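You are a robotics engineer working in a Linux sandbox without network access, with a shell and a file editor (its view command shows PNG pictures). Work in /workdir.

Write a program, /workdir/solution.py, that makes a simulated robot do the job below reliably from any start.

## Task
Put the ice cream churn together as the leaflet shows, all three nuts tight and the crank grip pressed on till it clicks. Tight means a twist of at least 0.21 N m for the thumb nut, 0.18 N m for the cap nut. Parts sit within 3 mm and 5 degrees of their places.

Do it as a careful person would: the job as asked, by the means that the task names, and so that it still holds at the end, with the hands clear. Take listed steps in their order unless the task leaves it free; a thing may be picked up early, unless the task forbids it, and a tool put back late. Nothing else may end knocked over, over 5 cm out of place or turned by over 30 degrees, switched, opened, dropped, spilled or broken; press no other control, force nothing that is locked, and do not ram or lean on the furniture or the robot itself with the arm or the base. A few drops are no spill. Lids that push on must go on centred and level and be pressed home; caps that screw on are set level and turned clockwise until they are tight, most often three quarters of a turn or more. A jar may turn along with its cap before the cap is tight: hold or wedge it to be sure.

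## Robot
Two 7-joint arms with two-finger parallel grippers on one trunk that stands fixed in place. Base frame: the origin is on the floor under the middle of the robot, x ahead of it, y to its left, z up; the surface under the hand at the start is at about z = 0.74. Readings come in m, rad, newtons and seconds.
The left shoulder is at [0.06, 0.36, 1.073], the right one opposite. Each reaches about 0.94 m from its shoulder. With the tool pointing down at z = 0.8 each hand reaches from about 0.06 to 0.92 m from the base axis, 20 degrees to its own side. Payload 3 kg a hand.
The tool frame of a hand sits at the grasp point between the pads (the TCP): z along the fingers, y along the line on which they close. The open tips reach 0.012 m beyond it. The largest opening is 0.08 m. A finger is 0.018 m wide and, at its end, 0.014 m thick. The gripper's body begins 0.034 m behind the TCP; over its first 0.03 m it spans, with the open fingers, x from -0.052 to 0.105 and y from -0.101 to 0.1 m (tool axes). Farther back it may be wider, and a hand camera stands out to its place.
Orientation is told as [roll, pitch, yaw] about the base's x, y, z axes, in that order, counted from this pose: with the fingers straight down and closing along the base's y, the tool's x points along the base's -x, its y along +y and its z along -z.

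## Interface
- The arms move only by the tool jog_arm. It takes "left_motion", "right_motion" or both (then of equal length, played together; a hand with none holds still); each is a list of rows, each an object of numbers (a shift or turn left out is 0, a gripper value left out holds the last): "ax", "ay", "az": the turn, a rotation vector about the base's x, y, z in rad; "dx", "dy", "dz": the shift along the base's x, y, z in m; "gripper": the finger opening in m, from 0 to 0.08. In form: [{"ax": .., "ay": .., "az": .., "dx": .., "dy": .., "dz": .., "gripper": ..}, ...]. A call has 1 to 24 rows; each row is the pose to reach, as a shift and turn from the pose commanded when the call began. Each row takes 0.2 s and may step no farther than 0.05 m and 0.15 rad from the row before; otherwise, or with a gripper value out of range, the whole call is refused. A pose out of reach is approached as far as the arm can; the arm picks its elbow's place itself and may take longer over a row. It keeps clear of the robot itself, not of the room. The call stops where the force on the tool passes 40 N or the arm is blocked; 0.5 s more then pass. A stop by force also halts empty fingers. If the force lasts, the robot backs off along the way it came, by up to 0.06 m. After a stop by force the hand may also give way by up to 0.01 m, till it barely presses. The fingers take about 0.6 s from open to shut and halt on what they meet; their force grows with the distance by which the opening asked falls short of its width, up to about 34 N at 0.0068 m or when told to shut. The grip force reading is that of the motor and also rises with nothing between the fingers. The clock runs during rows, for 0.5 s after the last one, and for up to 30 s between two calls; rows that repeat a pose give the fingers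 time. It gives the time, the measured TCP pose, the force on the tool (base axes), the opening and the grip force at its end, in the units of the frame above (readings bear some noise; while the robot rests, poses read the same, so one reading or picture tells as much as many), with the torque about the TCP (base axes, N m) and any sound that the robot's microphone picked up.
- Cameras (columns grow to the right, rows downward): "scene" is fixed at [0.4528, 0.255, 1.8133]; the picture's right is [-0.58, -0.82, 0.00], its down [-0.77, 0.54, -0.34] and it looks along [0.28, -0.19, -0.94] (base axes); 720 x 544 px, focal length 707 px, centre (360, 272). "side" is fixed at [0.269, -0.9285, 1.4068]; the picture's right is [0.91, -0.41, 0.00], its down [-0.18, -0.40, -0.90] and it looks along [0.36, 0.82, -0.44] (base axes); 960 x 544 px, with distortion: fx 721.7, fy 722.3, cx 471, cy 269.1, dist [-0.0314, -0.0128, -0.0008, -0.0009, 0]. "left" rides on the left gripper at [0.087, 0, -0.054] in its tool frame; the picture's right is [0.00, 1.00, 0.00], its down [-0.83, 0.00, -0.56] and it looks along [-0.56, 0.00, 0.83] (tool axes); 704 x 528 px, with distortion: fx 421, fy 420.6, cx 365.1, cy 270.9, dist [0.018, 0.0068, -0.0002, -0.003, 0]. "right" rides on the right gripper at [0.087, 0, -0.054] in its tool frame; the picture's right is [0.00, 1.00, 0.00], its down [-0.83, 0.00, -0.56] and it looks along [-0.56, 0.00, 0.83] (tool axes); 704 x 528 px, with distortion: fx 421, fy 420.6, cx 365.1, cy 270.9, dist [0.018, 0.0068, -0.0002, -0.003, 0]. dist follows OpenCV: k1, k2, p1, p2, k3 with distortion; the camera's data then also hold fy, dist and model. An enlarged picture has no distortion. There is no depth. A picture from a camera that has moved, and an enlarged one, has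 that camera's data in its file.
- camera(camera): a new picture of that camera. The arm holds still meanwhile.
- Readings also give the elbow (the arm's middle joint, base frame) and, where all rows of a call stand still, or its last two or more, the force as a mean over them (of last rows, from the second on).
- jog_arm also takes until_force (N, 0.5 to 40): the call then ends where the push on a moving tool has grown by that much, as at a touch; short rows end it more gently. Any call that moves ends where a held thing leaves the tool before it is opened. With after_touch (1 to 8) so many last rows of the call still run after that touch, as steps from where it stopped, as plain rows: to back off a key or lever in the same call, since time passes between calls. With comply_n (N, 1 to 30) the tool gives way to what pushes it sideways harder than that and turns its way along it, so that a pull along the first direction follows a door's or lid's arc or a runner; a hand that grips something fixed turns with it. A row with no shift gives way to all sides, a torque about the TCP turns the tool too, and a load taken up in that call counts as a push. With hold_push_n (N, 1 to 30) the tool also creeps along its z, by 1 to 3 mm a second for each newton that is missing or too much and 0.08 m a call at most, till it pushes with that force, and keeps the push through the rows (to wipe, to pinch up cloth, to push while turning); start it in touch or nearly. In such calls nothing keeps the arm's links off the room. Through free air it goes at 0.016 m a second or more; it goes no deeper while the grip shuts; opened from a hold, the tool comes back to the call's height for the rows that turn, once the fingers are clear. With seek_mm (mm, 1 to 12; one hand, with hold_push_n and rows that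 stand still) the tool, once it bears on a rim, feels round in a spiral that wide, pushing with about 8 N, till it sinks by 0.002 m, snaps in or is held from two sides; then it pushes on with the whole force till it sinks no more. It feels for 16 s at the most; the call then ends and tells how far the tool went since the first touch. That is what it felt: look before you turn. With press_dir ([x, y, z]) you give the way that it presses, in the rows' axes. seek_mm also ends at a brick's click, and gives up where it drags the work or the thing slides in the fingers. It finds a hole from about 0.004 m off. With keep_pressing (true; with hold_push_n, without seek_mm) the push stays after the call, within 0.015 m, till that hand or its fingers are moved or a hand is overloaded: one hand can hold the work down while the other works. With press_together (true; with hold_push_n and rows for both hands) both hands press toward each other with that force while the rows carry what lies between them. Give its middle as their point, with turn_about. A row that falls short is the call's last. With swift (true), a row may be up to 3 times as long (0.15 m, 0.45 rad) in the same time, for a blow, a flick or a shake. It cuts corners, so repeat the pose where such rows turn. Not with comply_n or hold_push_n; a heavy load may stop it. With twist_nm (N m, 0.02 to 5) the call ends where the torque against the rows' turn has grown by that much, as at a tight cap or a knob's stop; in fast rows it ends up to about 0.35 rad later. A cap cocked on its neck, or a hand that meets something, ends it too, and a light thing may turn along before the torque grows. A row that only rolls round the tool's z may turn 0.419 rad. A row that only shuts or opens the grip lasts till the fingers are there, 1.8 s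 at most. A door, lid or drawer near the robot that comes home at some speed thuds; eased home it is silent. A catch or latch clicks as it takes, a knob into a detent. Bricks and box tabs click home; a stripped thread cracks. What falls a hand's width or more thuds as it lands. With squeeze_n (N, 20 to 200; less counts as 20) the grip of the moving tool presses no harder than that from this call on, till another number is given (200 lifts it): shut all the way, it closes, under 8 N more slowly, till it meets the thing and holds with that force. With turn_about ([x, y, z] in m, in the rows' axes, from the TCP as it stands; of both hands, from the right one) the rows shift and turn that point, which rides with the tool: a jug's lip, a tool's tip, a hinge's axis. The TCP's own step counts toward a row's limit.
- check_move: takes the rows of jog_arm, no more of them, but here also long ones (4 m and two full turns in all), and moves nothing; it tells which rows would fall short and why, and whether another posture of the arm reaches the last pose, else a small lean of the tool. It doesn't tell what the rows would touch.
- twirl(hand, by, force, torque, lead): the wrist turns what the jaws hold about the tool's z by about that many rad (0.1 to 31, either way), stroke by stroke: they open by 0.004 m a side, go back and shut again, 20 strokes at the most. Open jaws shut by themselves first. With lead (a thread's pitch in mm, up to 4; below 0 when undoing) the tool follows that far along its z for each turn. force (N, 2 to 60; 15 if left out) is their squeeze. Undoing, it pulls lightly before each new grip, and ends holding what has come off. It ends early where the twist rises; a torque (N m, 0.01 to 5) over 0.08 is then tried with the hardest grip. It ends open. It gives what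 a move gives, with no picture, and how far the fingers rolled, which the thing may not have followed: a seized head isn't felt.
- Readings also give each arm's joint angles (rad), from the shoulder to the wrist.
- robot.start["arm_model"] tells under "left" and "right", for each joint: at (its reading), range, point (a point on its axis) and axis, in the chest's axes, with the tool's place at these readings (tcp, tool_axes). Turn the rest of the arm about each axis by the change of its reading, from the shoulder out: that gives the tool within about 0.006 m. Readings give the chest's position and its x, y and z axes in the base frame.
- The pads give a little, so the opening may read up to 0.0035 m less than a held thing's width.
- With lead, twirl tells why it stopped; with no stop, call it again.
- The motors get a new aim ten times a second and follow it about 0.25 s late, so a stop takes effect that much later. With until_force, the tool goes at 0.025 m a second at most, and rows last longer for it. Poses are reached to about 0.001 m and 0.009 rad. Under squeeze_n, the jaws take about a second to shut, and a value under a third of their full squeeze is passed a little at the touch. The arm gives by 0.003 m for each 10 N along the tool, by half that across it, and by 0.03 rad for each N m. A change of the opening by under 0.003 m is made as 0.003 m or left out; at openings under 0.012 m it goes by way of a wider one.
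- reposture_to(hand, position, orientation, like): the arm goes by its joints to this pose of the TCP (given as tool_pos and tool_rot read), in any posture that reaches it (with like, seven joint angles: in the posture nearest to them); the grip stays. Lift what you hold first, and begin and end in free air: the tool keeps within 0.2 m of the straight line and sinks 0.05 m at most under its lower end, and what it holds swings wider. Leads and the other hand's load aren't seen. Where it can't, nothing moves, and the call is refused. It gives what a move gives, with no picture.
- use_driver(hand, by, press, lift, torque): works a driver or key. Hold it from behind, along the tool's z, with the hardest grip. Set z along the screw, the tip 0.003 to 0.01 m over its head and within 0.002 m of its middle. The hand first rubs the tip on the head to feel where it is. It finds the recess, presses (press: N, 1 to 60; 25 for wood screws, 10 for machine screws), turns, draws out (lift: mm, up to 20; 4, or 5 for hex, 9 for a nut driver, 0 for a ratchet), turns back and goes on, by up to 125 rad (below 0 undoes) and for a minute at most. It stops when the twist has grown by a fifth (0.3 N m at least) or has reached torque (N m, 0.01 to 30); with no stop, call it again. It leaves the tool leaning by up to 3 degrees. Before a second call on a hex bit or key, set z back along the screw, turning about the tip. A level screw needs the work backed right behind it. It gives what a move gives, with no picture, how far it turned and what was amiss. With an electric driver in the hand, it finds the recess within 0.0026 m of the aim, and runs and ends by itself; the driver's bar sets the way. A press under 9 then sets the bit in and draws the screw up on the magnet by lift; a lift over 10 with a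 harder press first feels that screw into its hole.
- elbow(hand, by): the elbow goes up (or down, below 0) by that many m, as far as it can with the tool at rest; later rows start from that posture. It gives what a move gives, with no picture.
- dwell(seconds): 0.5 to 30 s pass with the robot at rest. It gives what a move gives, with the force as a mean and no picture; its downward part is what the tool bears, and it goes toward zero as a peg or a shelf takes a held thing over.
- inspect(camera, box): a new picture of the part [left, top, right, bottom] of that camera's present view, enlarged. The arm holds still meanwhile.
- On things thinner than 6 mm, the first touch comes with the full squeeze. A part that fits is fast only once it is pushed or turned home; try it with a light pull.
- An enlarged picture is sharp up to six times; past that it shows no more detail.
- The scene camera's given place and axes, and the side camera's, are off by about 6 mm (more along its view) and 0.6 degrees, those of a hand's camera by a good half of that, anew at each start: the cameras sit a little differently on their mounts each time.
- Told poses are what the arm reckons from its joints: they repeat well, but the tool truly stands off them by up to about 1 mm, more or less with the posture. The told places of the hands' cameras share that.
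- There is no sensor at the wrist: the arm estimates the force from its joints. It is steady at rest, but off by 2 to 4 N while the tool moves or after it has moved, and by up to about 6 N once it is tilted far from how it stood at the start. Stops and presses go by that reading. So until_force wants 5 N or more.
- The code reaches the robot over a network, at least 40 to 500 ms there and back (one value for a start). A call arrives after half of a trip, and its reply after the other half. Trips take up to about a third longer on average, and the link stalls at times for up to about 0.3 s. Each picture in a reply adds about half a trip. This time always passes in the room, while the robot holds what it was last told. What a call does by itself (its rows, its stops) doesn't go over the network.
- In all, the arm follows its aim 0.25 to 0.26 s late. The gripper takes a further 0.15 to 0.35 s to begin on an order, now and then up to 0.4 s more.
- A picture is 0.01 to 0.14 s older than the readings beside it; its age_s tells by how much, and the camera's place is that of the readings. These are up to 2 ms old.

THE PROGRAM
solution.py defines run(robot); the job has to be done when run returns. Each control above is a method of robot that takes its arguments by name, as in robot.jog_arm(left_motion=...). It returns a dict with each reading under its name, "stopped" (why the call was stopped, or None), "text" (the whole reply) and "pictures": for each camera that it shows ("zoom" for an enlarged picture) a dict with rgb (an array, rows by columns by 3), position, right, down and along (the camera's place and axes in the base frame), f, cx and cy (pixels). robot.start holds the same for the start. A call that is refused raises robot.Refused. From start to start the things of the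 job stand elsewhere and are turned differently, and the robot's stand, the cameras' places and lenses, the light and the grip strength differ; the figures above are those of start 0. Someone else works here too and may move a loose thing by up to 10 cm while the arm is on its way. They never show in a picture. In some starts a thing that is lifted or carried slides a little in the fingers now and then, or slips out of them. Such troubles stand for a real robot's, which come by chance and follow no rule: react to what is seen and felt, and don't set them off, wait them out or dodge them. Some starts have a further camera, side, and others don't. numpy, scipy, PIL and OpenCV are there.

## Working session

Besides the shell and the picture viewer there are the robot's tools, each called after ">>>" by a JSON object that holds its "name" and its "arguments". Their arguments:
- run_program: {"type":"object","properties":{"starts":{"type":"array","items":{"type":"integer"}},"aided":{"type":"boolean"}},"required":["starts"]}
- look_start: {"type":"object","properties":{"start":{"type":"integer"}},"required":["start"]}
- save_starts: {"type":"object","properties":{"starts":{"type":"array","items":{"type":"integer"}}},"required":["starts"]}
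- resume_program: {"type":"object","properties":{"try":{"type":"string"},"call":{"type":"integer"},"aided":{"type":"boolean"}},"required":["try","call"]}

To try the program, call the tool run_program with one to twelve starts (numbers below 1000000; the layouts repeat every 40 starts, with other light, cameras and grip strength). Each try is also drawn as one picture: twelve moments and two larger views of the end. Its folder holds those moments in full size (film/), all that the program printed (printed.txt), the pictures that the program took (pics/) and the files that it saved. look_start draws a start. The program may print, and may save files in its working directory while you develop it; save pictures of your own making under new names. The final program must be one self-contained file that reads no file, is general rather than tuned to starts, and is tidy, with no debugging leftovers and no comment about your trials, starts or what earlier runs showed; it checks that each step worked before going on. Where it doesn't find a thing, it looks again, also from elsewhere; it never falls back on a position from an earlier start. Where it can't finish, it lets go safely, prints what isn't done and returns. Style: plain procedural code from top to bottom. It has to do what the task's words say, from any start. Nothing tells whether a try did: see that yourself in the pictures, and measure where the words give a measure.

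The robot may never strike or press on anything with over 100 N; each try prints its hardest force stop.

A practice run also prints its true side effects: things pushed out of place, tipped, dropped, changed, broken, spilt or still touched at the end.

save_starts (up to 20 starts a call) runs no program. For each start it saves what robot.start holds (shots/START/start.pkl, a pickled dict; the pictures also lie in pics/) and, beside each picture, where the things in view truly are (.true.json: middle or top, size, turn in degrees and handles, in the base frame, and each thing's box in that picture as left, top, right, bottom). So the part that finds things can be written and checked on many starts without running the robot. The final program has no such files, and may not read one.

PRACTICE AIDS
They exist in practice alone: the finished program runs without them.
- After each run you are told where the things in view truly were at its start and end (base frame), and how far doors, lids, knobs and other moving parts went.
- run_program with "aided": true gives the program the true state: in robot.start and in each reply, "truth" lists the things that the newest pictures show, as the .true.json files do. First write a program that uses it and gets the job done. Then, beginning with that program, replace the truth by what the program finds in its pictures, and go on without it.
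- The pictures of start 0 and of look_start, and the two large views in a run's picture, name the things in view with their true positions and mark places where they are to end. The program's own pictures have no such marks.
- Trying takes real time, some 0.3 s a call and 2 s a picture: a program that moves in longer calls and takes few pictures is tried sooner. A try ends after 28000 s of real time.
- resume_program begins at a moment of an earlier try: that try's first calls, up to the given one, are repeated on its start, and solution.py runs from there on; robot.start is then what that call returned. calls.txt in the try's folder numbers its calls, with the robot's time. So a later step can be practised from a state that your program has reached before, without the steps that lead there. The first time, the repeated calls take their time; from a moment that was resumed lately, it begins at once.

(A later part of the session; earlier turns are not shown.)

```bash
cd /workdir; cat src/40_motion.py src/50_look.py
```

```text
# ---------------------------------------------------------------- moving the arms

SHOULDERS = {"left": np.array([0.06, 0.36, 1.073]), "right": np.array([0.06, -0.36, 1.073])}
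SIGN = {"left": 1, "right": -1}
OTHER = {"left": "right", "right": "left"}
REACH, UTMOST_REACH = 0.706, 0.716
ROW_KEYS = ("dx", "dy", "dz", "ax", "ay", "az")

state = {}
things = {}


def send(control, **arguments):
    reply = getattr(state["robot"], control)(**arguments)
    if "left_tool_pos" in reply:
        state["readings"] = reply
    state["heard"] += "".join(line for line in reply["text"].splitlines() if line.startswith("heard"))
    return reply


def reading(hand, name):
    return state["readings"][hand + "_" + name]


def tool(hand):
    return frame(reading(hand, "tool_pos"), Rotation.from_euler("xyz", reading(hand, "tool_rot")).as_rotvec()) @ DOWN


def hand_pose(x, y, z, yaw=0.0, pitch=0.0):
    """A tool pose with the fingers down; a pitch below 0 swings them away from the camera's side."""
    return upright(x, y, z, yaw) @ frame(turn=(0, pitch, 0)) @ DOWN


def backed(pose, distance):
    return pose @ frame((0, 0, -distance))


def heading(hand, pose):
    way = pose[:3, 3] - SHOULDERS[hand]
    return np.arctan2(way[1], way[0])


def stretch(hand, pose):
    """How far the arm has to stretch from its shoulder to its wrist for this pose of the tool."""
    way = pose[:3, 3] - 0.207 * pose[:3, 2] - SHOULDERS[hand]
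    along = way @ pose[:3, 2]
    return np.hypot(along, norm(way - along * pose[:3, 2]) - 0.088)


def within_reach(hand, pose, limit=REACH + 0.004):
    """The pose, drawn toward the shoulder as far as it takes to reach it."""
    back = -0.002 * np.array([np.cos(heading(hand, pose)), np.sin(heading(hand, pose))])
    while stretch(hand, pose) > limit:
        pose = shifted(pose, *back)
    return pose


def yaw_and_lean(pose):
    axis = np.cross((0, 0, -1.0), pose[:3, 2])
    lean = axis * np.arctan2(norm(axis), -pose[2, 2]) / max(norm(axis), 1e-9)
    return yaw_of(frame(turn=-lean) @ pose @ DOWN), lean


def wrist_turn(hand, pose):
    """The tool's yaw, counted from the middle of the wrist's range, which spans 2.86 rad either way."""
    return wrap(yaw_and_lean(pose)[0] - heading(hand, pose) + SIGN[hand] * 0.785)


def between(hand, start, end, step=0.045):
    """Poses from start to end, turning the way round that stays within the wrist's range."""
    yaws = [wrist_turn(hand, pose) + heading(hand, pose) - SIGN[hand] * 0.785 for pose in (start, end)]
    first, last = (np.r_[pose[:3, 3], yaw_and_lean(pose)[1], yaw] for pose, yaw in zip((start, end), yaws))
    change = last - first
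    count = int(max(norm(change[:3]) / step, norm(change[3:6]) / 0.14 + abs(change[6]) / 0.14)) + 1
    steps = (first + change * (index + 1) / count for index in range(count))
    return [frame(values[:3], values[3:6]) @ upright(0, 0, 0, values[6]) @ DOWN for values in steps]


def row(start, end):
    return dict(zip(ROW_KEYS, map(float, np.r_[end[:3, 3] - start[:3, 3], turn_of(end @ inv(start))])))


def jog(hand, rows, **options):
    reply = send("jog_arm", **{hand + "_motion": rows}, **options)
    if hand in state["held"] and ("left the tool" in (reply["stopped"] or "") or reading(hand, "opening") < 0.0015):
        name = state["held"].pop(hand)[0]
        del things[name]
        raise RuntimeError("the %s slipped out of the fingers" % name)
    return reply


def follow(hand, poses, opening=None, **options):
    """Moves the tool through the poses; gives the last reply, which tells of a stop."""
    poses = [tool(hand)] + [within_reach(hand, pose, UTMOST_REACH) for pose in poses]
    for first in range(0, len(poses) - 1, 20):
        rows = [row(poses[first], pose) for pose in poses[first + 1:first + 21]]
        if opening is not None:
            rows = [dict(values, gripper=opening) for values in rows]
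        reply = jog(hand, rows, **options)
        if reply["stopped"]:
            break
    return reply


def move(hand, target, step=0.045, **options):
    return follow(hand, between(hand, tool(hand), target, step), **options)


def settle(hand, target):
    """Takes out what a move has left of error."""
    for _ in range(3):
        error = inv(tool(hand)) @ target
        if norm(error[:3, 3]) < 0.0006 and norm(turn_of(error)) < 0.004:
            break
        move(hand, target)


def grip(hand, opening):
    jog(hand, [dict(gripper=float(opening))])
    return reading(hand, "opening")


# ---------------------------------------------------------------- keeping clear

def obstacles(*left_out):
    """Points on all known things, and on a slope behind them that stands for the leaflet."""
    clouds = [apply(pose, SHAPES[name]["cloud"]) for name, pose in things.items() if name not in left_out]
    y, height = np.meshgrid(np.arange(-0.4, 0.5, 0.02), np.arange(0, 0.28, 0.02))
    clouds.append(np.c_[state["back"] + 0.7 * height.ravel(), y.ravel(), TABLE + height.ravel()])
    return np.vstack(clouds)


def clearance(pose, boxes, cloud):
    """The least distance (up to 0.04 m) from boxes that ride with the pose to the points."""
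    points = apply(inv(pose), cloud)
    points = points[((points > boxes[:, 0].min(0) - 0.04) & (points < boxes[:, 1].max(0) + 0.04)).all(1)]
    outside = np.maximum(boxes[:, None, 0] - points, points - boxes[:, None, 1]).clip(0)
    return np.sqrt((outside ** 2).sum(2).min(initial=0.04 ** 2))


def headroom(pose, boxes):
    """How high the boxes stay above the table."""
    return pose[2, 3] + (boxes * pose[2, :3]).min(1).sum(1).min() - TABLE


def load_boxes(hand):
    """The hand's boxes, with one more for what it holds and for how far that could slide down."""
    boxes = hand_boxes(max(reading(hand, "opening"), 0.0))
    if hand in state["held"]:
        name, in_hand = state["held"][hand]
        points = apply(in_hand, SHAPES[name]["cloud"])
        slide = np.clip(0.012 - points[:, 2].min(), 0, 0.04) - 0.01
        points = np.vstack([points, points - slide * tool(hand)[2, :3]])
        boxes = np.vstack([boxes, [[points.min(0), points.max(0)]]])
    return boxes


def route(hand, target, opening):
    """The lowest way up, across and down to the target that passes everything with room to spare."""
    start = tool(hand)
    boxes = np.vstack([load_boxes(hand), hand_boxes(opening or 0.0)])
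    cloud = obstacles(*[name for name, _ in state["held"].values()])
    lowest = max(start[2, 3], target[2, 3], TABLE + 0.06)
    for height in np.arange(lowest, max(lowest, 1.1) + 0.01, 0.02):
        up, over = (within_reach(hand, shifted(pose, dz=height - pose[2, 3])) for pose in (start, target))
        room = min([0.025] + [clearance(pose, boxes, cloud) - 0.002 for pose in (start, target) if pose[2, 3] > height - 0.01])
        if all(clearance(pose, boxes, cloud) >= max(room, 0.012) and headroom(pose, boxes) > 0.005
               for pose in [up] + between(hand, up, over, 0.015)):
            break
    poses = []
    for first, last in ((start, up), (up, over), (over, target)):
        if norm(first - last) > 0.003 or last is target:
            poses += between(hand, first, last, 0.03 if hand in state["held"] else 0.045) + [last]
    return poses


def travel(hand, target, opening=None):
    """Goes through free air to the target, which has open room above it."""
    reply = follow(hand, route(hand, target, opening), opening)
    error = inv(tool(hand)) @ target
    if norm(error[:3, 3]) > 0.012 or norm(turn_of(error)) > 0.12:
        raise RuntimeError("the %s arm did not get where it was sent (%s)" % (hand, reply["stopped"] or "out of reach"))


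def unlock_elbow(hand):
    """Bends an elbow back that has been stretched through its dead point."""
    angles = list(reading(hand, "joint angles"))
    if angles[3] < 0.47:
        target = within_reach(hand, shifted(tool(hand), dz=0.06), REACH - 0.02)
        send("reposture_to", hand=hand, position=target[:3, 3].tolist(), orientation=list(reading(hand, "tool_rot")),
             like=angles[:3] + [1.1] + angles[4:])


def park(hand):
    target = hand_pose(0.47, SIGN[hand] * 0.42, 1.03)
    if norm(tool(hand) - target) > 0.05:
        travel(hand, target)


# ---------------------------------------------------------------- looking

VIEWPOINTS = [("left", 0.58, 0.16, 1.12, 0), ("right", 0.60, -0.14, 1.06, 0), ("left", 0.58, 0.38, 1.10, 0),
              ("left", 0.72, 0.36, 1.06, -1.2), ("right", 0.72, -0.12, 1.06, 1.0), ("left", 0.54, 0.10, 1.02, 0),
              ("right", 0.74, -0.16, 1.04, 0), ("left", 0.74, 0.42, 1.06, 0)]


def look(hand, points=None):
    """A picture from a hand's camera: all of its view, or enlarged on the given points."""
    lens = state["robot"].start["pictures"][hand]
    size = np.array(lens["rgb"].shape[1::-1])
    middle, half = size / 2, size / 2
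    if points is not None:
        seen = apply(inv(tool(hand) @ state["mount"][hand]), points)
        place = pixels(dict(f=lens["f"], centre=np.array([lens["cx"], lens["cy"]])), seen).clip(0, size)
        margin = 0.014 * lens["f"] / max(seen[:, 2].mean(), 0.05)
        half = size * np.clip(max((np.ptp(place, axis=0) / 2 + margin) / size), 0.1, 0.5)
        middle = np.clip((place.min(0) + place.max(0)) / 2, half, size - half)
    shot = send("inspect", camera=hand, box=[int(edge) for edge in np.r_[middle - half, middle + half]])["pictures"]["zoom"]
    axes = Rotation.from_matrix(np.array([shot["right"], shot["down"], shot["along"]]).T)
    pose = frame(shot["position"], axes.as_rotvec()) @ inv(MOUNT)
    picture = dict(prepare(shot, pose @ state["mount"][hand]), tool=pose)
    for boxes, place in ((hand_boxes(reading(hand, "opening"))[:4], pose),
                         (hand_boxes(reading(OTHER[hand], "opening")), tool(OTHER[hand]))):
        picture["blockers"].append(([solid([corners]) for corners in box_corners(boxes)], place))
    if hand in state["held"]:
        name, in_hand = state["held"][hand]
        things[name] = pose @ in_hand
    return picture


def look_at(hand, name):
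    return look(hand, apply(things[name], SHAPES[name]["cloud"]))


def calibrate(hand):
    """Finds, once, how the camera really sits on the hand, from the edges of the open pads."""
    for _, x, y, z, yaw in [viewpoint for viewpoint in VIEWPOINTS if viewpoint[0] == hand]:
        if state["mount"][hand] is MOUNT:
            travel(hand, hand_pose(x, y, z, yaw), 0.08)
            picture = dict(look(hand, apply(tool(hand), np.vstack(OPEN_PADS["lines"]))), camera=MOUNT, blockers=[])
            shifts = MOUNT @ offsets((0.016, 0.016, 0.032, 0, 0, 0), (0.001, 0.001, 0.002, 1, 1, 1)) @ inv(MOUNT)
            pose = shifts[search(OPEN_PADS, np.eye(4), picture, shifts, 0.001).argmax()]
            pose, score = refine(OPEN_PADS, pose, picture, [0.004] * 3 + [0.006] * 3, pose @ MOUNT, 0.001)
            note("calibrate", hand, score)  #D
            if score > 0.5:
                state["mount"][hand] = inv(pose) @ MOUNT
    if state["mount"][hand] is MOUNT:
        raise RuntimeError("the %s camera does not show the pads" % hand)


def recognise(names, picture):
    """Enters those of the named parts that the picture shows on the table."""
    for name in names:
        fits = [find(name, picture, roll) for roll in likely_rolls(name)]
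        pose, score = best_fit(fits)
        note("find", name, score, pose, all=" ".join("%.2f" % fit[1] for fit in fits))  #D
        if score > (0.44 if state["setbacks"] else 0.52):
            things[name] = pose
            if name == "tub":
                things[name] = upright(*pose[:3, 3], wrap(yaw_of(pose) + np.pi / 2, np.pi) - np.pi / 2)
            if name == "dasher" and not toppled(pose) and score > 0.6 - 0.6 * ("stand" not in things):
                things["stand"] = upright(*pose[:2, 3], TABLE)


def survey(names, viewpoints=VIEWPOINTS):
    """Looks over the table, from one place after another, until the named parts are found; tells whether they are."""
    for hand, x, y, z, yaw in viewpoints:
        missing = [name for name in names if name not in things]
        if missing and hand not in state["held"]:
            park(OTHER[hand])
            calibrate(hand)
            travel(hand, hand_pose(x, y, z, yaw), 0.08)
            picture = look(hand)
            recognise(missing, picture)
            for name in missing if state["setbacks"] else ():
                for _ in range(3):
                    if name in things and (name == "tub" or examine(name)):
                        break
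                    recognise([name] * (name not in things), picture)
                else:
                    things.pop(name, None)
    return all(name in things for name in names)


def examine(name):
    """Looks from close above, past what stands in the way, at what has been taken for a part; tells whether it is that."""
    points, cloud = apply(things[name], SHAPES[name]["cloud"]), obstacles()
    hand = "left" if points[:, 1].mean() > 0 else "right"
    lens, views = state["robot"].start["pictures"][hand], []
    for yaw in (0, 1.0, -1.0):
        target = within_reach(hand, hand_pose(*points.mean(0)[:2], max(points[:, 2].max() + 0.12, 0.9), yaw))
        while clearance(target, hand_boxes(0.08), cloud) < 0.025:
            target = within_reach(hand, shifted(target, dz=0.02))
        view = seen_past(dict(lens, camera=target @ MOUNT, centre=np.array([lens["cx"], lens["cy"]]), blockers=[]), name)
        views.append((target, edges(outline(name, things[name]), things[name], view)[2] - 0.1 * abs(yaw)))
    park(OTHER[hand])
    calibrate(hand)
    travel(hand, best_fit(views)[0], 0.08)
    return look_closely(hand, name)


def look_closely(hand, name):
    """Measures a part at rest and what stands round it; forgets the part if it is not there, and tells so."""
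    picture, guesses, middle = look(hand), [things[name]], middle_of(name, things[name])
    if state["setbacks"] and name != "tub" and not ("tub" in things and norm(middle[:2] - things["tub"][:2, 3]) < 0.08):
        fits = [find(name, picture, roll, middle) for roll in likely_rolls(name)]
        guesses += [pose for pose, score in fits if score > 0.3]
        guesses += [turned_about(middle_of(name, pose), np.pi) @ pose for pose in guesses if abs(pose[2, 2]) < 0.5]
    enlarged = look(hand, np.vstack([apply(guess, SHAPES[name]["cloud"]) for guess in guesses]))
    fits = [locate(name, guess, enlarged, 0.012, 0.15) for guess in guesses]
    pose, score = best_fit(fits)
    note("close", name, score, pose, off=pose[:3, 3] - things[name][:3, 3], all=" ".join("%.2f" % fit[1] for fit in fits))  #D
    if score < (0.25 if name == "tub" else 0.44):
        del things[name]
        state["empty spots"].append(middle[:2])
        recognise([name], picture)
        return False
    update(name, pose)
    for other in [other for other in things if other in LOOKS and other not in ["tub", name] + state["seated"]]:
        if edges(SHAPES[other], things[other], seen_past(picture, other))[2] > 0.5:
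            pose, score = locate(other, things[other], picture, 0.008)
            if score < 0.4 and name != "tub":
                pose, score = find(other, picture, 0)
                score -= 0.15
            note("  near", other, score, pose)  #D
            if score > 0.5:
                update(other, pose)
    return True


def update(name, pose):
    """Gives a part its measured pose, and moves along what is joined to it."""
    joined = [name]
    if name == "tub" or name in state["seated"]:
        joined = ["tub"] + state["seated"]
    elif name == "dasher" and norm((things["stand"] - things[name])[:3, 3]) < 0.01:
        joined.append("stand")
    change = pose @ inv(things[name])
    for part in joined:
        things[part] = change @ things[part]


def measure_churn():
    """Measures from above where the churn stands now, and searches the table for it if it is gone."""
    park("right")
    for _ in range(3):
        before = things["tub"]
        travel("left", within_reach("left", hand_pose(*before[:2, 3], 1.0, yaw_of(before) + np.pi / 2)), 0.08)
        if look_closely("left", "tub"):
            return
        survey(["tub"])
        pose, things["tub"] = things.get("tub", before), before
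        update("tub", pose)
    raise RuntimeError("the churn is nowhere to be seen")


def churn_in_place(hand):
    """Whether the churn still stands where it was measured."""
    name = "bridge" if "bridge" in state["seated"] else "tub"
    pose, score = locate(name, things[name], look(hand), 0.005, 0.02)
    note("track", name, score, pose, off=pose[:3, 3] - things[name][:3, 3])  #D
    return score > 0.25


# How far, in shift and tilt, a part that has dropped into the churn may be off its seat.
ASTRAY = {"canister": (0.028, 0.028, 0.008, 0.15, 0.15), "dasher": (0.012, 0.012, 0.004, 0.4, 0.4),
          "lid": (0.016, 0.016, 0.024, 0.4, 0.4)}


def search_churn(name, seat):
    """Looks whether a part that is missing is on its seat or close to it."""
    measure_churn()
    guess, (_, _, period, turn_step) = things["tub"] @ seat, LOOKS[name]
    spans = ASTRAY.get(name, (0.004, 0.004, 0.008, 0.1, 0.1))
    points = apply(guess, SHAPES[name]["cloud"])
    picture = seen_past(look("left", np.vstack([points + spans[:3], points - spans[:3]])), name)
    fits = [fit(SHAPES[name], guess @ upright(0, 0, 0, turn), picture, (*spans, 0), 0.003,
                spread=(0.002, 0.002, 0.002, 0.03, 0.03, 0.1)) for turn in np.radians(np.arange(0, max(period, 1), turn_step))]
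    pose, score = best_fit(fits)
    note("churn", name, score, pose)  #D
    if score > 0.5:
        things[name] = pose


def measure_shaft(hand, lean):
    """Measures how the dasher, which stands loosely in its socket, leans and is turned."""
    picture = seen_past(look(hand, apply(things["dasher"], SHAFT["cloud"])), "dasher")
    pose, score = fit(SHAFT, things["dasher"], picture, (0, 0, 0, lean, lean, 0.2), 0.0007)
    note("shaft", "dasher", score, pose, off=apply(pose, (0, 0, .14)) - apply(things["dasher"], (0, 0, .14)))  #D
    if score > 0.25:
        things["dasher"] = pose
    return score > 0.25


def measure_held(hand):
    """Measures how the part sits in the fingers, where it may have slid down or swung."""
    name, in_hand = state["held"][hand]
    body = apply(tool(hand) @ in_hand, SHAPES[name]["cloud"])
    picture = seen_past(look(hand, np.vstack([body, body - (0, 0, 0.015)])), name)
    edges_shown = FULL_CANISTER if name == "canister" else SHAPES[name]
    pads = upright(*picture["tool"][:3, 3], yaw_of(picture["tool"] @ upright(0, 0, 0, np.pi / 2)) - np.pi / 2)
    spread = (0.0005, 0.0005, 0.002, 0.02, 0.02, 0.05 if name == "dasher" else 0.005)
    fits = [fit(edges_shown, things[name], picture, (0, 0, 0.002, 0, 0.04, 0), basis=pads, spread=spread)]
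    for drop in np.arange(0, body[:, 2].max() - pads[2, 3] + 0.012, 0.008):
        pose, score = fit(edges_shown, shifted(things[name], dz=-drop), picture, (0, 0, 0.004, 0, 0.3, 0), basis=pads, spread=spread)
        fits.append((pose, score - 0.08))
    pose, score = best_fit(fits)
    if name == "bridge":
        by_holes, holes_score = fit(BRIDGE_HOLES, pose, picture, (0.006, 0, 0, 0, 0, 0), 0.0005, spread=(0.002, 0.0002, 0, 0, 0, 0))
        pose = by_holes if holes_score > 0.35 else pose
    change = inv(picture["tool"]) @ pose @ inv(in_hand)  #D
    note("held", name, score, pose, off=change[:3, 3], turn=turn_of(change))  #D
    if score > 0.3:
        state["held"][hand] = name, inv(picture["tool"]) @ pose
        things[name] = pose
    return score > 0.3
```

```bash
cd /workdir; cat src/60_plan.py src/70_handle.py
```

```text
# ---------------------------------------------------------------- choosing grasps

# Where the pads take a part, in mm: the x of an upright axis, their distance from it, their height, the step
# in degrees by which the hand may turn round that axis, and the part's width there. Last comes how far the
# hand may lean if it is to put the part on the churn; below 0, the hold serves only to move it on the table.
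NUT_HOLDS = [(0, 0, 16, 60, 26, 0), (0, 0, 16, 15, 28, -1)]
HOLDS = {
    "tub": [(0, radius, 88, 15, 11, -1) for radius in (-80.5, 80.5)],
    "canister": [(0, radius, 80, 15, 5, 0.3) for radius in (-43.65, 43.65)],
    "dasher": [(0, 0, 122.5, 15, 14, 0.45)],
    "lid": [(0, 0, 30, 15, 31, 0.3)],
    "bridge": [(x, 0, 14, 180, 32, 0.45) for x in range(-60, 61, 10)],
    "first nut": NUT_HOLDS,
    "second nut": NUT_HOLDS,
    "crank": [(0, 0, 14, 360, 27, 0), (54.7, 0, 27, 15, 8, -1)],
    "cap nut": [(0, 0, 18, 60, 26, 0), (0, 0, 18, 15, 28, -1)],
    "grip": [(0, 0, 30, 15, 25, 0)],
}
# Where they take a toppled part: the x and z of the spot, the width there and the axis along which they close.
NUT_SIDE_HOLDS = [(0, 8, 28, "x"), (0, 7.5, 15, "z")]
SIDE_HOLDS = {
    "canister": [(x, 88, 5, "x") for x in (-43.65, 43.65)],
    "dasher": [(0, 118, 14, "x"), (0, 98, 14, "x"), (0, 7, 10, "x"), (-22, 50.5, 61, "z"), (22, 50.5, 61, "z")],
    "first nut": NUT_SIDE_HOLDS,
    "second nut": NUT_SIDE_HOLDS,
    "crank": [(54.7, 25, 8, "x"), (25, 5.75, 11.5, "z")],
    "cap nut": [(0, 9, 28, "x"), (0, 10.5, 21, "z")],
    "grip": [(0, 28, 25, "x"), (0, 23, 46, "z")],
}
HOVER = 0.055
TABLE_EDGE = 0.56
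FORK_HEADING = 0.35
ORDER = ["canister", "dasher", "lid", "bridge", "first nut", "second nut", "crank", "cap nut", "grip"]


def opening_for(width):
    return min(width + 0.016, 0.08)


def upright_grasps(name, final):
    """The ways to hold a standing part: a cost, the tool's pose in the part's frame and the width."""
    found = []
    for x, radius, z, step, width, most_lean in HOLDS[name]:
        for pitch, yaw in itertools.product(np.arange(-6, 7) * 0.15, np.radians(np.arange(0, 360, step))):
            if not final or abs(pitch) < most_lean + 0.01:
                height = max(z, 2 + 12 * np.cos(pitch) + 9 * np.sin(abs(pitch)))
                pose = upright(x / 1000, 0, 0, yaw) @ hand_pose(0, radius / 1000, height / 1000, 0, pitch)
                if clearance(pose, hand_boxes(0)[4:], SHAPES[name]["cloud"]) > 0.003:
                    found.append((2 * abs(pitch) + 0.02 * abs(x) + 0.5 * (most_lean < 0), pose, width / 1000))
    return found


def side_grasps(name):
    """The ways to hold a toppled part."""
    found = []
    on_pads = [(0, 2), (0, 6), (0, 9), (-6, 8), (6, 8)]
    for (x, z, width, axis), roll, yaw, (across, along) in itertools.product(
            SIDE_HOLDS[name], np.arange(-39, 40) * 0.08, (-np.pi / 2, np.pi / 2), on_pads):
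        spot = frame((x / 1000, 0, z / 1000), (0, np.pi / 2 * (axis == "z"), 0))
        pose = spot @ frame(turn=(roll, 0, 0)) @ hand_pose(0, 0, 0, yaw) @ frame((-across / 1000, 0, -along / 1000))
        if clearance(pose, hand_boxes(opening_for(width / 1000)), SHAPES[name]["cloud"]) > 0.003:
            found.append((0.05 * (along + abs(across)) + 0.5 * (axis == "z"), pose, width / 1000))
    return found


def grasps(name, final):
    """The grasps for a part as it rests now; if final, those that serve to put it on the churn."""
    if not toppled(things[name]):
        return upright_grasps(name, final)
    return [choice for choice in side_grasps(name) if not final or name == "dasher" and choice[1][2, 3] > 0.11]


def twins(name):
    """The part's pose, and those that a nut upside down cannot be told from."""
    return [things[name] @ upright(0, 0, 0, turn) for turn in np.arange(6 if things[name][2, 2] < -0.9 else 1) * np.pi / 3]


def clears_table(pose):
    boxes = hand_boxes(0.03)
    return headroom(pose, boxes[:4]) > 0.0015 and headroom(pose, boxes[4:]) > 0.005


def effort(hand, pose, boxes, cloud, limit=REACH):
    """What it costs to come down to this pose: in room, reach, lean and turn of the wrist. Infinite if it can't be done."""
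    lean = np.arccos(np.clip(-pose[2, 2], -1, 1))
    if lean > 1.15 or not clears_table(pose):
        return np.inf
    reach = max(stretch(hand, place) for place in (pose, shifted(pose, dz=HOVER), backed(pose, HOVER)))
    turn = abs(wrist_turn(hand, pose))
    if reach > limit or turn > 2.55:
        return np.inf
    ways_off = [shifted(pose, dz=0.03)] + [backed(pose, distance) for distance in (0.03, HOVER) if lean > 0.1]
    room = min(clearance(place, boxes, cloud) for place in [pose] + ways_off)
    if room < 0.005:
        return np.inf
    failures = sum(norm(pose - failed) < 0.3 for failed in state["failed poses"])
    return 100 * max(0.02 - room, 0) + 30 * max(reach - 0.68, 0) + 3 * max(lean - 0.9, 0) + 0.1 * turn + 1.5 * failures


def ways_to_take(hand, name, pose, choices, cloud):
    """Those grasps that suit the part at this pose, the easiest first."""
    ways = [(cost + effort(hand, pose @ grasp, hand_boxes(opening_for(width)), cloud), grasp, width)
            for cost, grasp, width in choices]
    return sorted((way for way in ways if way[0] < np.inf), key=lambda way: way[0])


def best_place(hand, name, grasp, width, places, final):
    """Of the places for a part, the easiest with this grasp, and its cost."""
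    boxes = hand_boxes(opening_for(width))[4 if final else 0:]
    cloud, limit = (obstacles(name, "dasher"), UTMOST_REACH) if final else (obstacles(name), REACH)
    costs = [effort(hand, place @ grasp, boxes, cloud, limit) + 0.05 * norm(turn_of(inv(place) @ things[name]))
             for place in places]
    return min(costs), places[int(np.argmin(costs))]


def plan(hand, name, places, final):
    """The best way to take a part from where it rests to one of the places: cost, tool pose, grasp, width and place."""
    plans, choices, cloud = [], grasps(name, final), obstacles(name)
    if len(places) == 1:
        choices = [choice for choice in choices if clears_table(places[0] @ choice[1])]
    for pose in twins(name):
        for cost, grasp, width in ways_to_take(hand, name, pose, choices, cloud):
            more, place = best_place(hand, name, grasp, width, places, final)
            if name == "tub":
                pull = (place - pose)[:2, 3]
                more += 2 - 2 * (place[:2, :3] @ grasp[:3, 3]) @ pull / norm(grasp[:2, 3]) / norm(pull)
            here = norm(turn_of(inv(tool(hand)) @ pose @ grasp)) < 0.12
            if more < np.inf:
                plans.append((cost + more - 0.5 * here, pose @ grasp, grasp, width, place))
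                if len(plans) % 40 == 0:
                    break
    return min(plans, key=lambda entry: entry[0], default=None)


def plan_move(name, drawback, roll=None):
    """The cost, hand and free place on the table for moving a part, and for turning it to this roll if one is given."""
    cloud, start = obstacles(name), things[name]
    rest = resting(name, nearest_roll(name, start) if roll is None else roll)
    ground, rim = cKDTree(cloud[:, :2]), footprint(name, rest, 40)
    choices = [choice for choice in grasps(name, False) if clears_table(rest @ choice[1])]
    ways = []
    for hand in SIGN:
        found = [way for pose in twins(name) for way in ways_to_take(hand, name, pose, choices, cloud)]
        ways += [(hand, way) for way in sorted(found, key=lambda way: way[0])[:6]]
    turns = np.radians(np.arange(0, 360, 15 if name == "bridge" else 40))
    nearest = TABLE_EDGE + 0.04 * toppled(start)
    spots = [upright(x, y, 0, yaw_of(start) + turn) for x, y, turn
             in itertools.product(np.arange(0.58, 0.77, 0.02), np.arange(-0.32, 0.55, 0.02), turns)]
    best = (np.inf, None, None)
    for cost, spot in sorted(((5 * norm(spot[:2, 3] - start[:2, 3]), spot) for spot in spots), key=lambda entry: entry[0]):
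        if not ways or cost + min(way[0] for _, way in ways) > best[0] - 0.4:
            break
        points = apply(spot, rim)[:, :2]
        if points[:, 0].min() < nearest or ground.query(points, distance_upper_bound=0.016)[0].min() < 0.015:
            continue
        more, hand = min((plain + effort(hand, spot @ rest @ grasp, hand_boxes(opening_for(width)), cloud), hand)
                         for hand, (plain, grasp, width) in ways)
        if cost + more < best[0]:
            best = min(best, (cost + more + drawback(spot @ rest), hand, spot @ rest), key=lambda entry: entry[0])
    note("plan move", name, *best)  #D
    return best


def rolling_way(spot):
    """The poses of the left hand, astride the lying canister, that roll it to the spot and turn it there; none if it can't."""
    start, cloud = things["canister"], obstacles("canister")
    middle, end, turn = middle_of("canister", start), middle_of("canister", spot), wrap(yaw_of(spot) - yaw_of(start))
    motions = [frame((end - middle) * share) for share in np.linspace(0, 1, int(norm(end - middle) / 0.015) + 2)]
    motions += [turned_about(end, angle) @ motions[-1] for angle in np.linspace(0, turn, int(abs(turn) / 0.1) + 2)]
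    room, body = cKDTree(cloud), apply(start, SHAPES["canister"]["cloud"][::3])
    gaps = [min(room.query(points, distance_upper_bound=0.01)[0].min(), points[:, 0].min() - TABLE_EDGE + 0.04, 0.008)
            for points in (apply(motion, body) for motion in motions)]
    for side in (-np.pi / 2, np.pi / 2) if min(gaps) > gaps[0] - 0.002 else ():
        way = [motion @ hand_pose(*middle[:2], TABLE + 0.08, yaw_of(start) + side) for motion in motions]
        if all(effort("left", pose, hand_boxes(0.08), cloud) < np.inf for pose in way):
            return way
    return []


def plan_roll(drawback):
    """The cost, hand and place for rolling and turning the lying canister, which is too wide for the jaws."""
    start, options = things["canister"], []
    for distance, turn in itertools.product(np.arange(-7, 8) * 0.02, np.arange(-10, 11) * 0.3):
        spot = shifted(turned_about(middle_of("canister", start), turn) @ start, *distance * start[:3, 0])
        options.append((10 * abs(distance) + 0.3 * abs(turn) + drawback(spot), "left", spot))
    options = sorted((option for option in options if option[0] < np.inf), key=lambda option: option[0])
    return next((option for option in options if norm(option[2] - start) > 0.01 and rolling_way(option[2])), (np.inf, None, None))


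def plan_handover(name, seats):
    """How to move or turn a part so that the left hand can take it to the churn; failing that, how to make room round it."""
    cloud, roll = obstacles(name), roll_of(things[name])
    if not toppled(things[name]):
        wanted = [choice for choice in grasps(name, True) if choice[1][2, 2] < -0.999]
    elif name == "dasher":
        wanted = [choice for choice in grasps(name, True) if best_place("left", name, *choice[1:], seats, True)[0] < np.inf]
    else:
        goal = np.pi / 2 if abs(roll) > 2.4 else 0.0
        rolls = [goal + short * (1 if goal else np.sign(roll)) for short in (0, 0.1, 0.2, 0.3) if short < 0.25 or name != "grip"]
        for next_roll in rolls:
            _, hand, spot = plan_move(name, lambda spot: 0, next_roll)
            if hand:
                return hand, name, spot
        wanted = [choice for choice in side_grasps(name) if clears_table(resting(name, rolls[-1]) @ choice[1])]

    def drawback(spot):
        return min((way[0] for way in ways_to_take("left", name, spot, wanted, cloud)), default=np.inf)

    _, hand, spot = plan_roll(drawback) if name == "canister" and toppled(things[name]) else plan_move(name, drawback)
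    if hand:
        return hand, name, spot
    body = cKDTree(apply(things[name], SHAPES[name]["cloud"]))
    loose = [other for other in ORDER if other in things and other != name and other not in state["seated"]]
    gaps = {other: body.query(things[other][:3, 3])[0] for other in loose}
    for other in sorted((other for other in loose if gaps[other] < 0.13), key=gaps.get):
        _, hand, spot = plan_move(other, lambda spot: 0 if body.query(spot[:3, 3])[0] > 0.15 and spot[1, 3] < -0.1 else np.inf)
        if hand:
            return hand, other, spot
    raise RuntimeError("neither hand can get at the " + name)


def fork_pose(tub, distance):
    """The right hand, level and with its camera down, at this distance from the churn's axis."""
    return upright(*tub[:2, 3], TABLE + 0.15, FORK_HEADING) @ hand_pose(-distance, 0, 0, 0, -np.pi / 2 - 0.03)


def stretch_for(tub):
    """How far an arm has to stretch at most for the work on a tub that stands here."""
    studs = [stretch("left", hand_pose(*apply(tub, (x, 0, 0.17)))) for x in (-STUD_X, STUD_X)]
    return max(*studs, stretch("right", fork_pose(tub, 0.06)))


def plan_tub(home):
    """A place for the tub, close to its home, where its studs are in reach and the other parts have room."""
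    room, tub, needs = cKDTree(obstacles("tub", *state["seated"])), things["tub"], []
    for name in [name for name in ORDER if name in things and name not in state["seated"]]:
        cloud = obstacles("tub", *ORDER[:ORDER.index(name) + 1])
        ways = [(hand, way) for hand in SIGN for way in ways_to_take(hand, name, things[name], grasps(name, False), cloud)]
        if ways and norm(things[name][:2, 3] - tub[:2, 3]) < 0.3:
            needs.append((name, sorted(ways, key=lambda way: way[1][0])))
    best_cost, best = np.inf, tub
    shifts = itertools.product(np.arange(-14, 11) * 0.01, np.arange(-10, 13) * 0.01)
    for shift in sorted(shifts, key=norm):
        cost, place = 25 * norm(shift) + 0.8 * any(shift), shifted(tub, *shift)
        if cost >= best_cost:
            break
        cost += 3 * (any(shift) and norm(place[:2, 3] - home[:2, 3]) > 0.043)
        cloud = apply(place, SHAPES["tub"]["cloud"])
        if stretch_for(place) > 0.703 - 0.006 * any(shift) or place[0, 3] < 0.68:
            continue
        if any(shift) and min(room.query(cloud - share * np.r_[shift, 0], distance_upper_bound=0.02)[0].min()
                              for share in (0, 0.4)) < 0.015:
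            continue
        for name, ways in needs:
            least = np.inf
            for hand, (plain, grasp, width) in ways:
                if plain >= least:
                    break
                gap = clearance(things[name] @ grasp, hand_boxes(opening_for(width)), cloud)
                if gap > 0.01:
                    least = min(least, plain + 100 * max(0.022 - gap, 0))
            cost += min(max(least - ways[0][1][0] - 1, 0), 10)
        if cost < best_cost:
            best_cost, best = cost, place
    note("plan tub", "tub", best_cost, best, shift=best[:3, 3] - tub[:3, 3])  #D
    return best


# ---------------------------------------------------------------- taking and putting down

def lower(hand, target, step=0.004, force=9):
    """Feels its way down toward the target; gives how far above it the tool came to rest."""
    while True:
        height = tool(hand)[2, 3]
        stopped = move(hand, target, step, until_force=force)["stopped"]
        if not stopped or tool(hand)[2, 3] > height - 0.001:
            return tool(hand)[2, 3] - target[2, 3]


def rise(hand, height=HOVER):
    move(hand, within_reach(hand, shifted(tool(hand), dz=height)), 0.012)


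def pick(hand, name, places, final):
    """Looks closely at a part and closes the fingers on it; tells whether it is there and a grasp suits one of the places."""
    seen = False
    for _ in range(6):
        choice = plan(hand, name, places, final) if name in things else None
        if choice is None:
            return False
        _, target, grasp, width, _ = choice
        away = inv(tool(hand)) @ backed(target, HOVER)
        if seen and norm(away[:3, 3]) < 0.008 and norm(turn_of(away)) < 0.2:
            break
        park(OTHER[hand])
        calibrate(hand)
        state["aim"] = target
        travel(hand, backed(target, HOVER), opening_for(width))
        seen = look_closely(hand, name)
    else:
        raise RuntimeError("the %s could not be made out from close by" % name)
    move(hand, backed(target, HOVER))
    state["width"] = 0.0
    if lower(hand, target) < 0.003:
        settle(hand, target)
        state["width"] = grip(hand, 0)
    note("pick", name, state["width"], things[name], hand=hand, cost=choice[0], lean=norm(yaw_and_lean(target)[1]), x=grasp[0, 3])  #D
    if not max(width - 0.005, 0.002) < state["width"] < width + 0.004:
        grip(hand, opening_for(width))
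        move(hand, backed(target, HOVER), 0.012)
        raise RuntimeError("the fingers did not get hold of the " + name)
    state.update(aim=None, spot=target @ inv(grasp))
    state["held"][hand] = name, inv(grasp)
    return True


def release(hand):
    name, in_hand = state["held"].pop(hand)
    things[name] = tool(hand) @ in_hand
    grip(hand, opening_for(state["width"]))


def carry(hand, pose):
    """Takes what the hand holds through free air to this pose."""
    travel(hand, pose @ inv(state["held"][hand][1]))


def put_down(hand, place):
    """Sets the held part on the table, where it drops onto its nearest side if it is let go at a tilt."""
    name, in_hand = state["held"][hand]
    carry(hand, shifted(place, dz=0.02 + 0.03 * (name in ("canister", "dasher"))))
    measure_held(hand)
    target = place @ inv(state["held"][hand][1])
    if not clears_table(shifted(target, dz=0.003)):
        target = place @ inv(in_hand)
    move(hand, shifted(target, dz=0.01), 0.012, until_force=9)
    lower(hand, shifted(target, dz=-0.005), 0.0015, 6)
    release(hand)
    rest = upright(0, 0, 0, yaw_of(things[name])) @ resting(name, nearest_roll(name, place))
    things[name] = shifted(rest, *(middle_of(name, things[name]) - middle_of(name, rest))[:2])
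    move(hand, backed(tool(hand), HOVER), 0.012)


def roll_canister(spot):
    """Presses the open jaws lightly on the top of the lying canister and leads it to the spot."""
    way = rolling_way(spot)
    park("right")
    travel("left", shifted(way[0], dz=HOVER), 0.08)
    lower("left", shifted(way[0], dz=-0.01), 0.002, 8)
    for pose in way[1:] + way[-1:]:
        move("left", shifted(pose, dz=tool("left")[2, 3] - pose[2, 3]), 0.004, hold_push_n=8)
    rise("left")
    things["canister"] = spot
    examine("canister")


def place_tub():
    """Draws the tub a little way over the table where the arms need that."""
    home = things["tub"]
    for _ in range(4):
        measure_churn()
        place = plan_tub(home)
        if norm(place - things["tub"]) < 0.008:
            return
        if not pick("left", "tub", [place], False):
            raise RuntimeError("the left hand cannot get at the tub")
        lower("left", place @ inv(state["held"]["left"][1]), 0.003, 25)
        pose = tool("left") @ state["held"].pop("left")[1]
        update("tub", upright(*pose[:2, 3], TABLE, yaw_of(pose)))
        grip("left", opening_for(state["width"]))
        rise("left", 0.08)
    raise RuntimeError("the tub could not be brought within reach")


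def on_seat(name, seat):
    off = inv(things["tub"] @ seat) @ things[name]
    return norm(off[:2, 3]) < 0.004 and abs(off[2, 3]) < (0.005 if name in ORDER[:2] else 0.009) and off[2, 2] > 0.97


def fetch(name, seats):
    """Gets a part into the left hand, by way of other places on the table if need be; not if it is on its seat already."""
    if "left" in state["held"]:
        return True
    if not survey([name], VIEWPOINTS[:2]):
        search_churn(name, seats[0])
    elif name != "canister" or state["setbacks"]:
        measure_churn()
    if name in things and on_seat(name, seats[0]):
        return False
    if stretch_for(things["tub"]) > 0.709 or things["tub"][0, 3] < 0.66:
        place_tub()
    places = [things["tub"] @ seat for seat in seats]
    for _ in range(10):
        if not survey([name]):
            raise RuntimeError("the %s is nowhere to be seen" % name)
        if pick("left", name, places, True):
            rise("left")
            return True
        if name in things:
            hand, part, spot = plan_handover(name, places)
            if part == "canister" and toppled(spot):
                roll_canister(spot)
            elif pick(hand, part, [spot], False):
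                rise(hand)
                put_down(hand, spot)
    raise RuntimeError("the %s could not be brought within reach" % name)


def hold_over(name, seats, height):
    """Holds a part this high over the easiest of its seats, which are given in the tub's frame; gives that place."""
    places = [things["tub"] @ seat for seat in seats]
    place = best_place("left", name, inv(state["held"]["left"][1]), state["width"], places, True)[1]
    carry("left", shifted(place, dz=height))
    if not measure_held("left"):
        raise RuntimeError("the %s does not sit in the fingers as it was taken" % name)
    if not churn_in_place("left"):
        raise RuntimeError("the churn is not where it stood")
    return place


def around(radius, count):
    return [upright(radius * np.cos(angle), radius * np.sin(angle), 0) for angle in np.arange(count) * 2 * np.pi / count]


PROBES = [np.eye(4)] + around(0.0012, 6) + around(0.0024, 10)


def slide_on(goal, entry, probes=PROBES):
    """Lowers the held part to the goal, above which the fit begins at the height entry.

    Where it comes to bear too high, it is lifted and tried again a little off.
    """
    name, in_hand = state["held"]["left"]
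    target = goal @ inv(in_hand)
    move("left", shifted(target, dz=max(tool("left")[2, 3] - target[2, 3], entry + 0.004)))
    short = entry + 0.004 + lower("left", shifted(target, dz=entry + 0.004), 0.002)
    for probe in probes:
        target = goal @ probe @ inv(in_hand)
        settle("left", shifted(target, dz=short))
        short = lower("left", shifted(target, dz=-0.006), 0.0012, 7) - 0.006
        note("slide", name, tool("left") @ in_hand, short=short, force=np.array(reading("left", "wrist_force")) / 1000)  #D
        if short < min(0.003, entry / 2):
            return
        rise("left", 0.004)
        short += 0.004
        if short > entry + 0.016:
            break
    rise("left", 0.02)
    raise RuntimeError("the %s does not go to its place" % name)


def press(force):
    """Presses down with this force; gives the height that the tool comes to."""
    jog("left", [{"dz": 0.0}] * 12, hold_push_n=force)
    note("press", force, tool("left")[:3, 3], np.array(reading("left", "wrist_force")) / 1000)  #D
    return tool("left")[2, 3]


def touch_top(name, height, opening):
    """Brings the fingertips, this far apart, down on the top of a part; gives the tool's height if it were home."""
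    over = hand_pose(*things[name][:2, 3], things[name][2, 3] + height + 0.012, yaw_and_lean(tool("left"))[0])
    rise("left", max(over[2, 3] + 0.015 - tool("left")[2, 3], 0.001))
    move("left", shifted(over, dz=tool("left")[2, 3] - over[2, 3]))
    grip("left", opening)
    move("left", shifted(over, dz=0.015), 0.012)
    settle("left", shifted(over, dz=0.015))
    lower("left", shifted(over, dz=-0.005), 0.0015)
    return over[2, 3]
```

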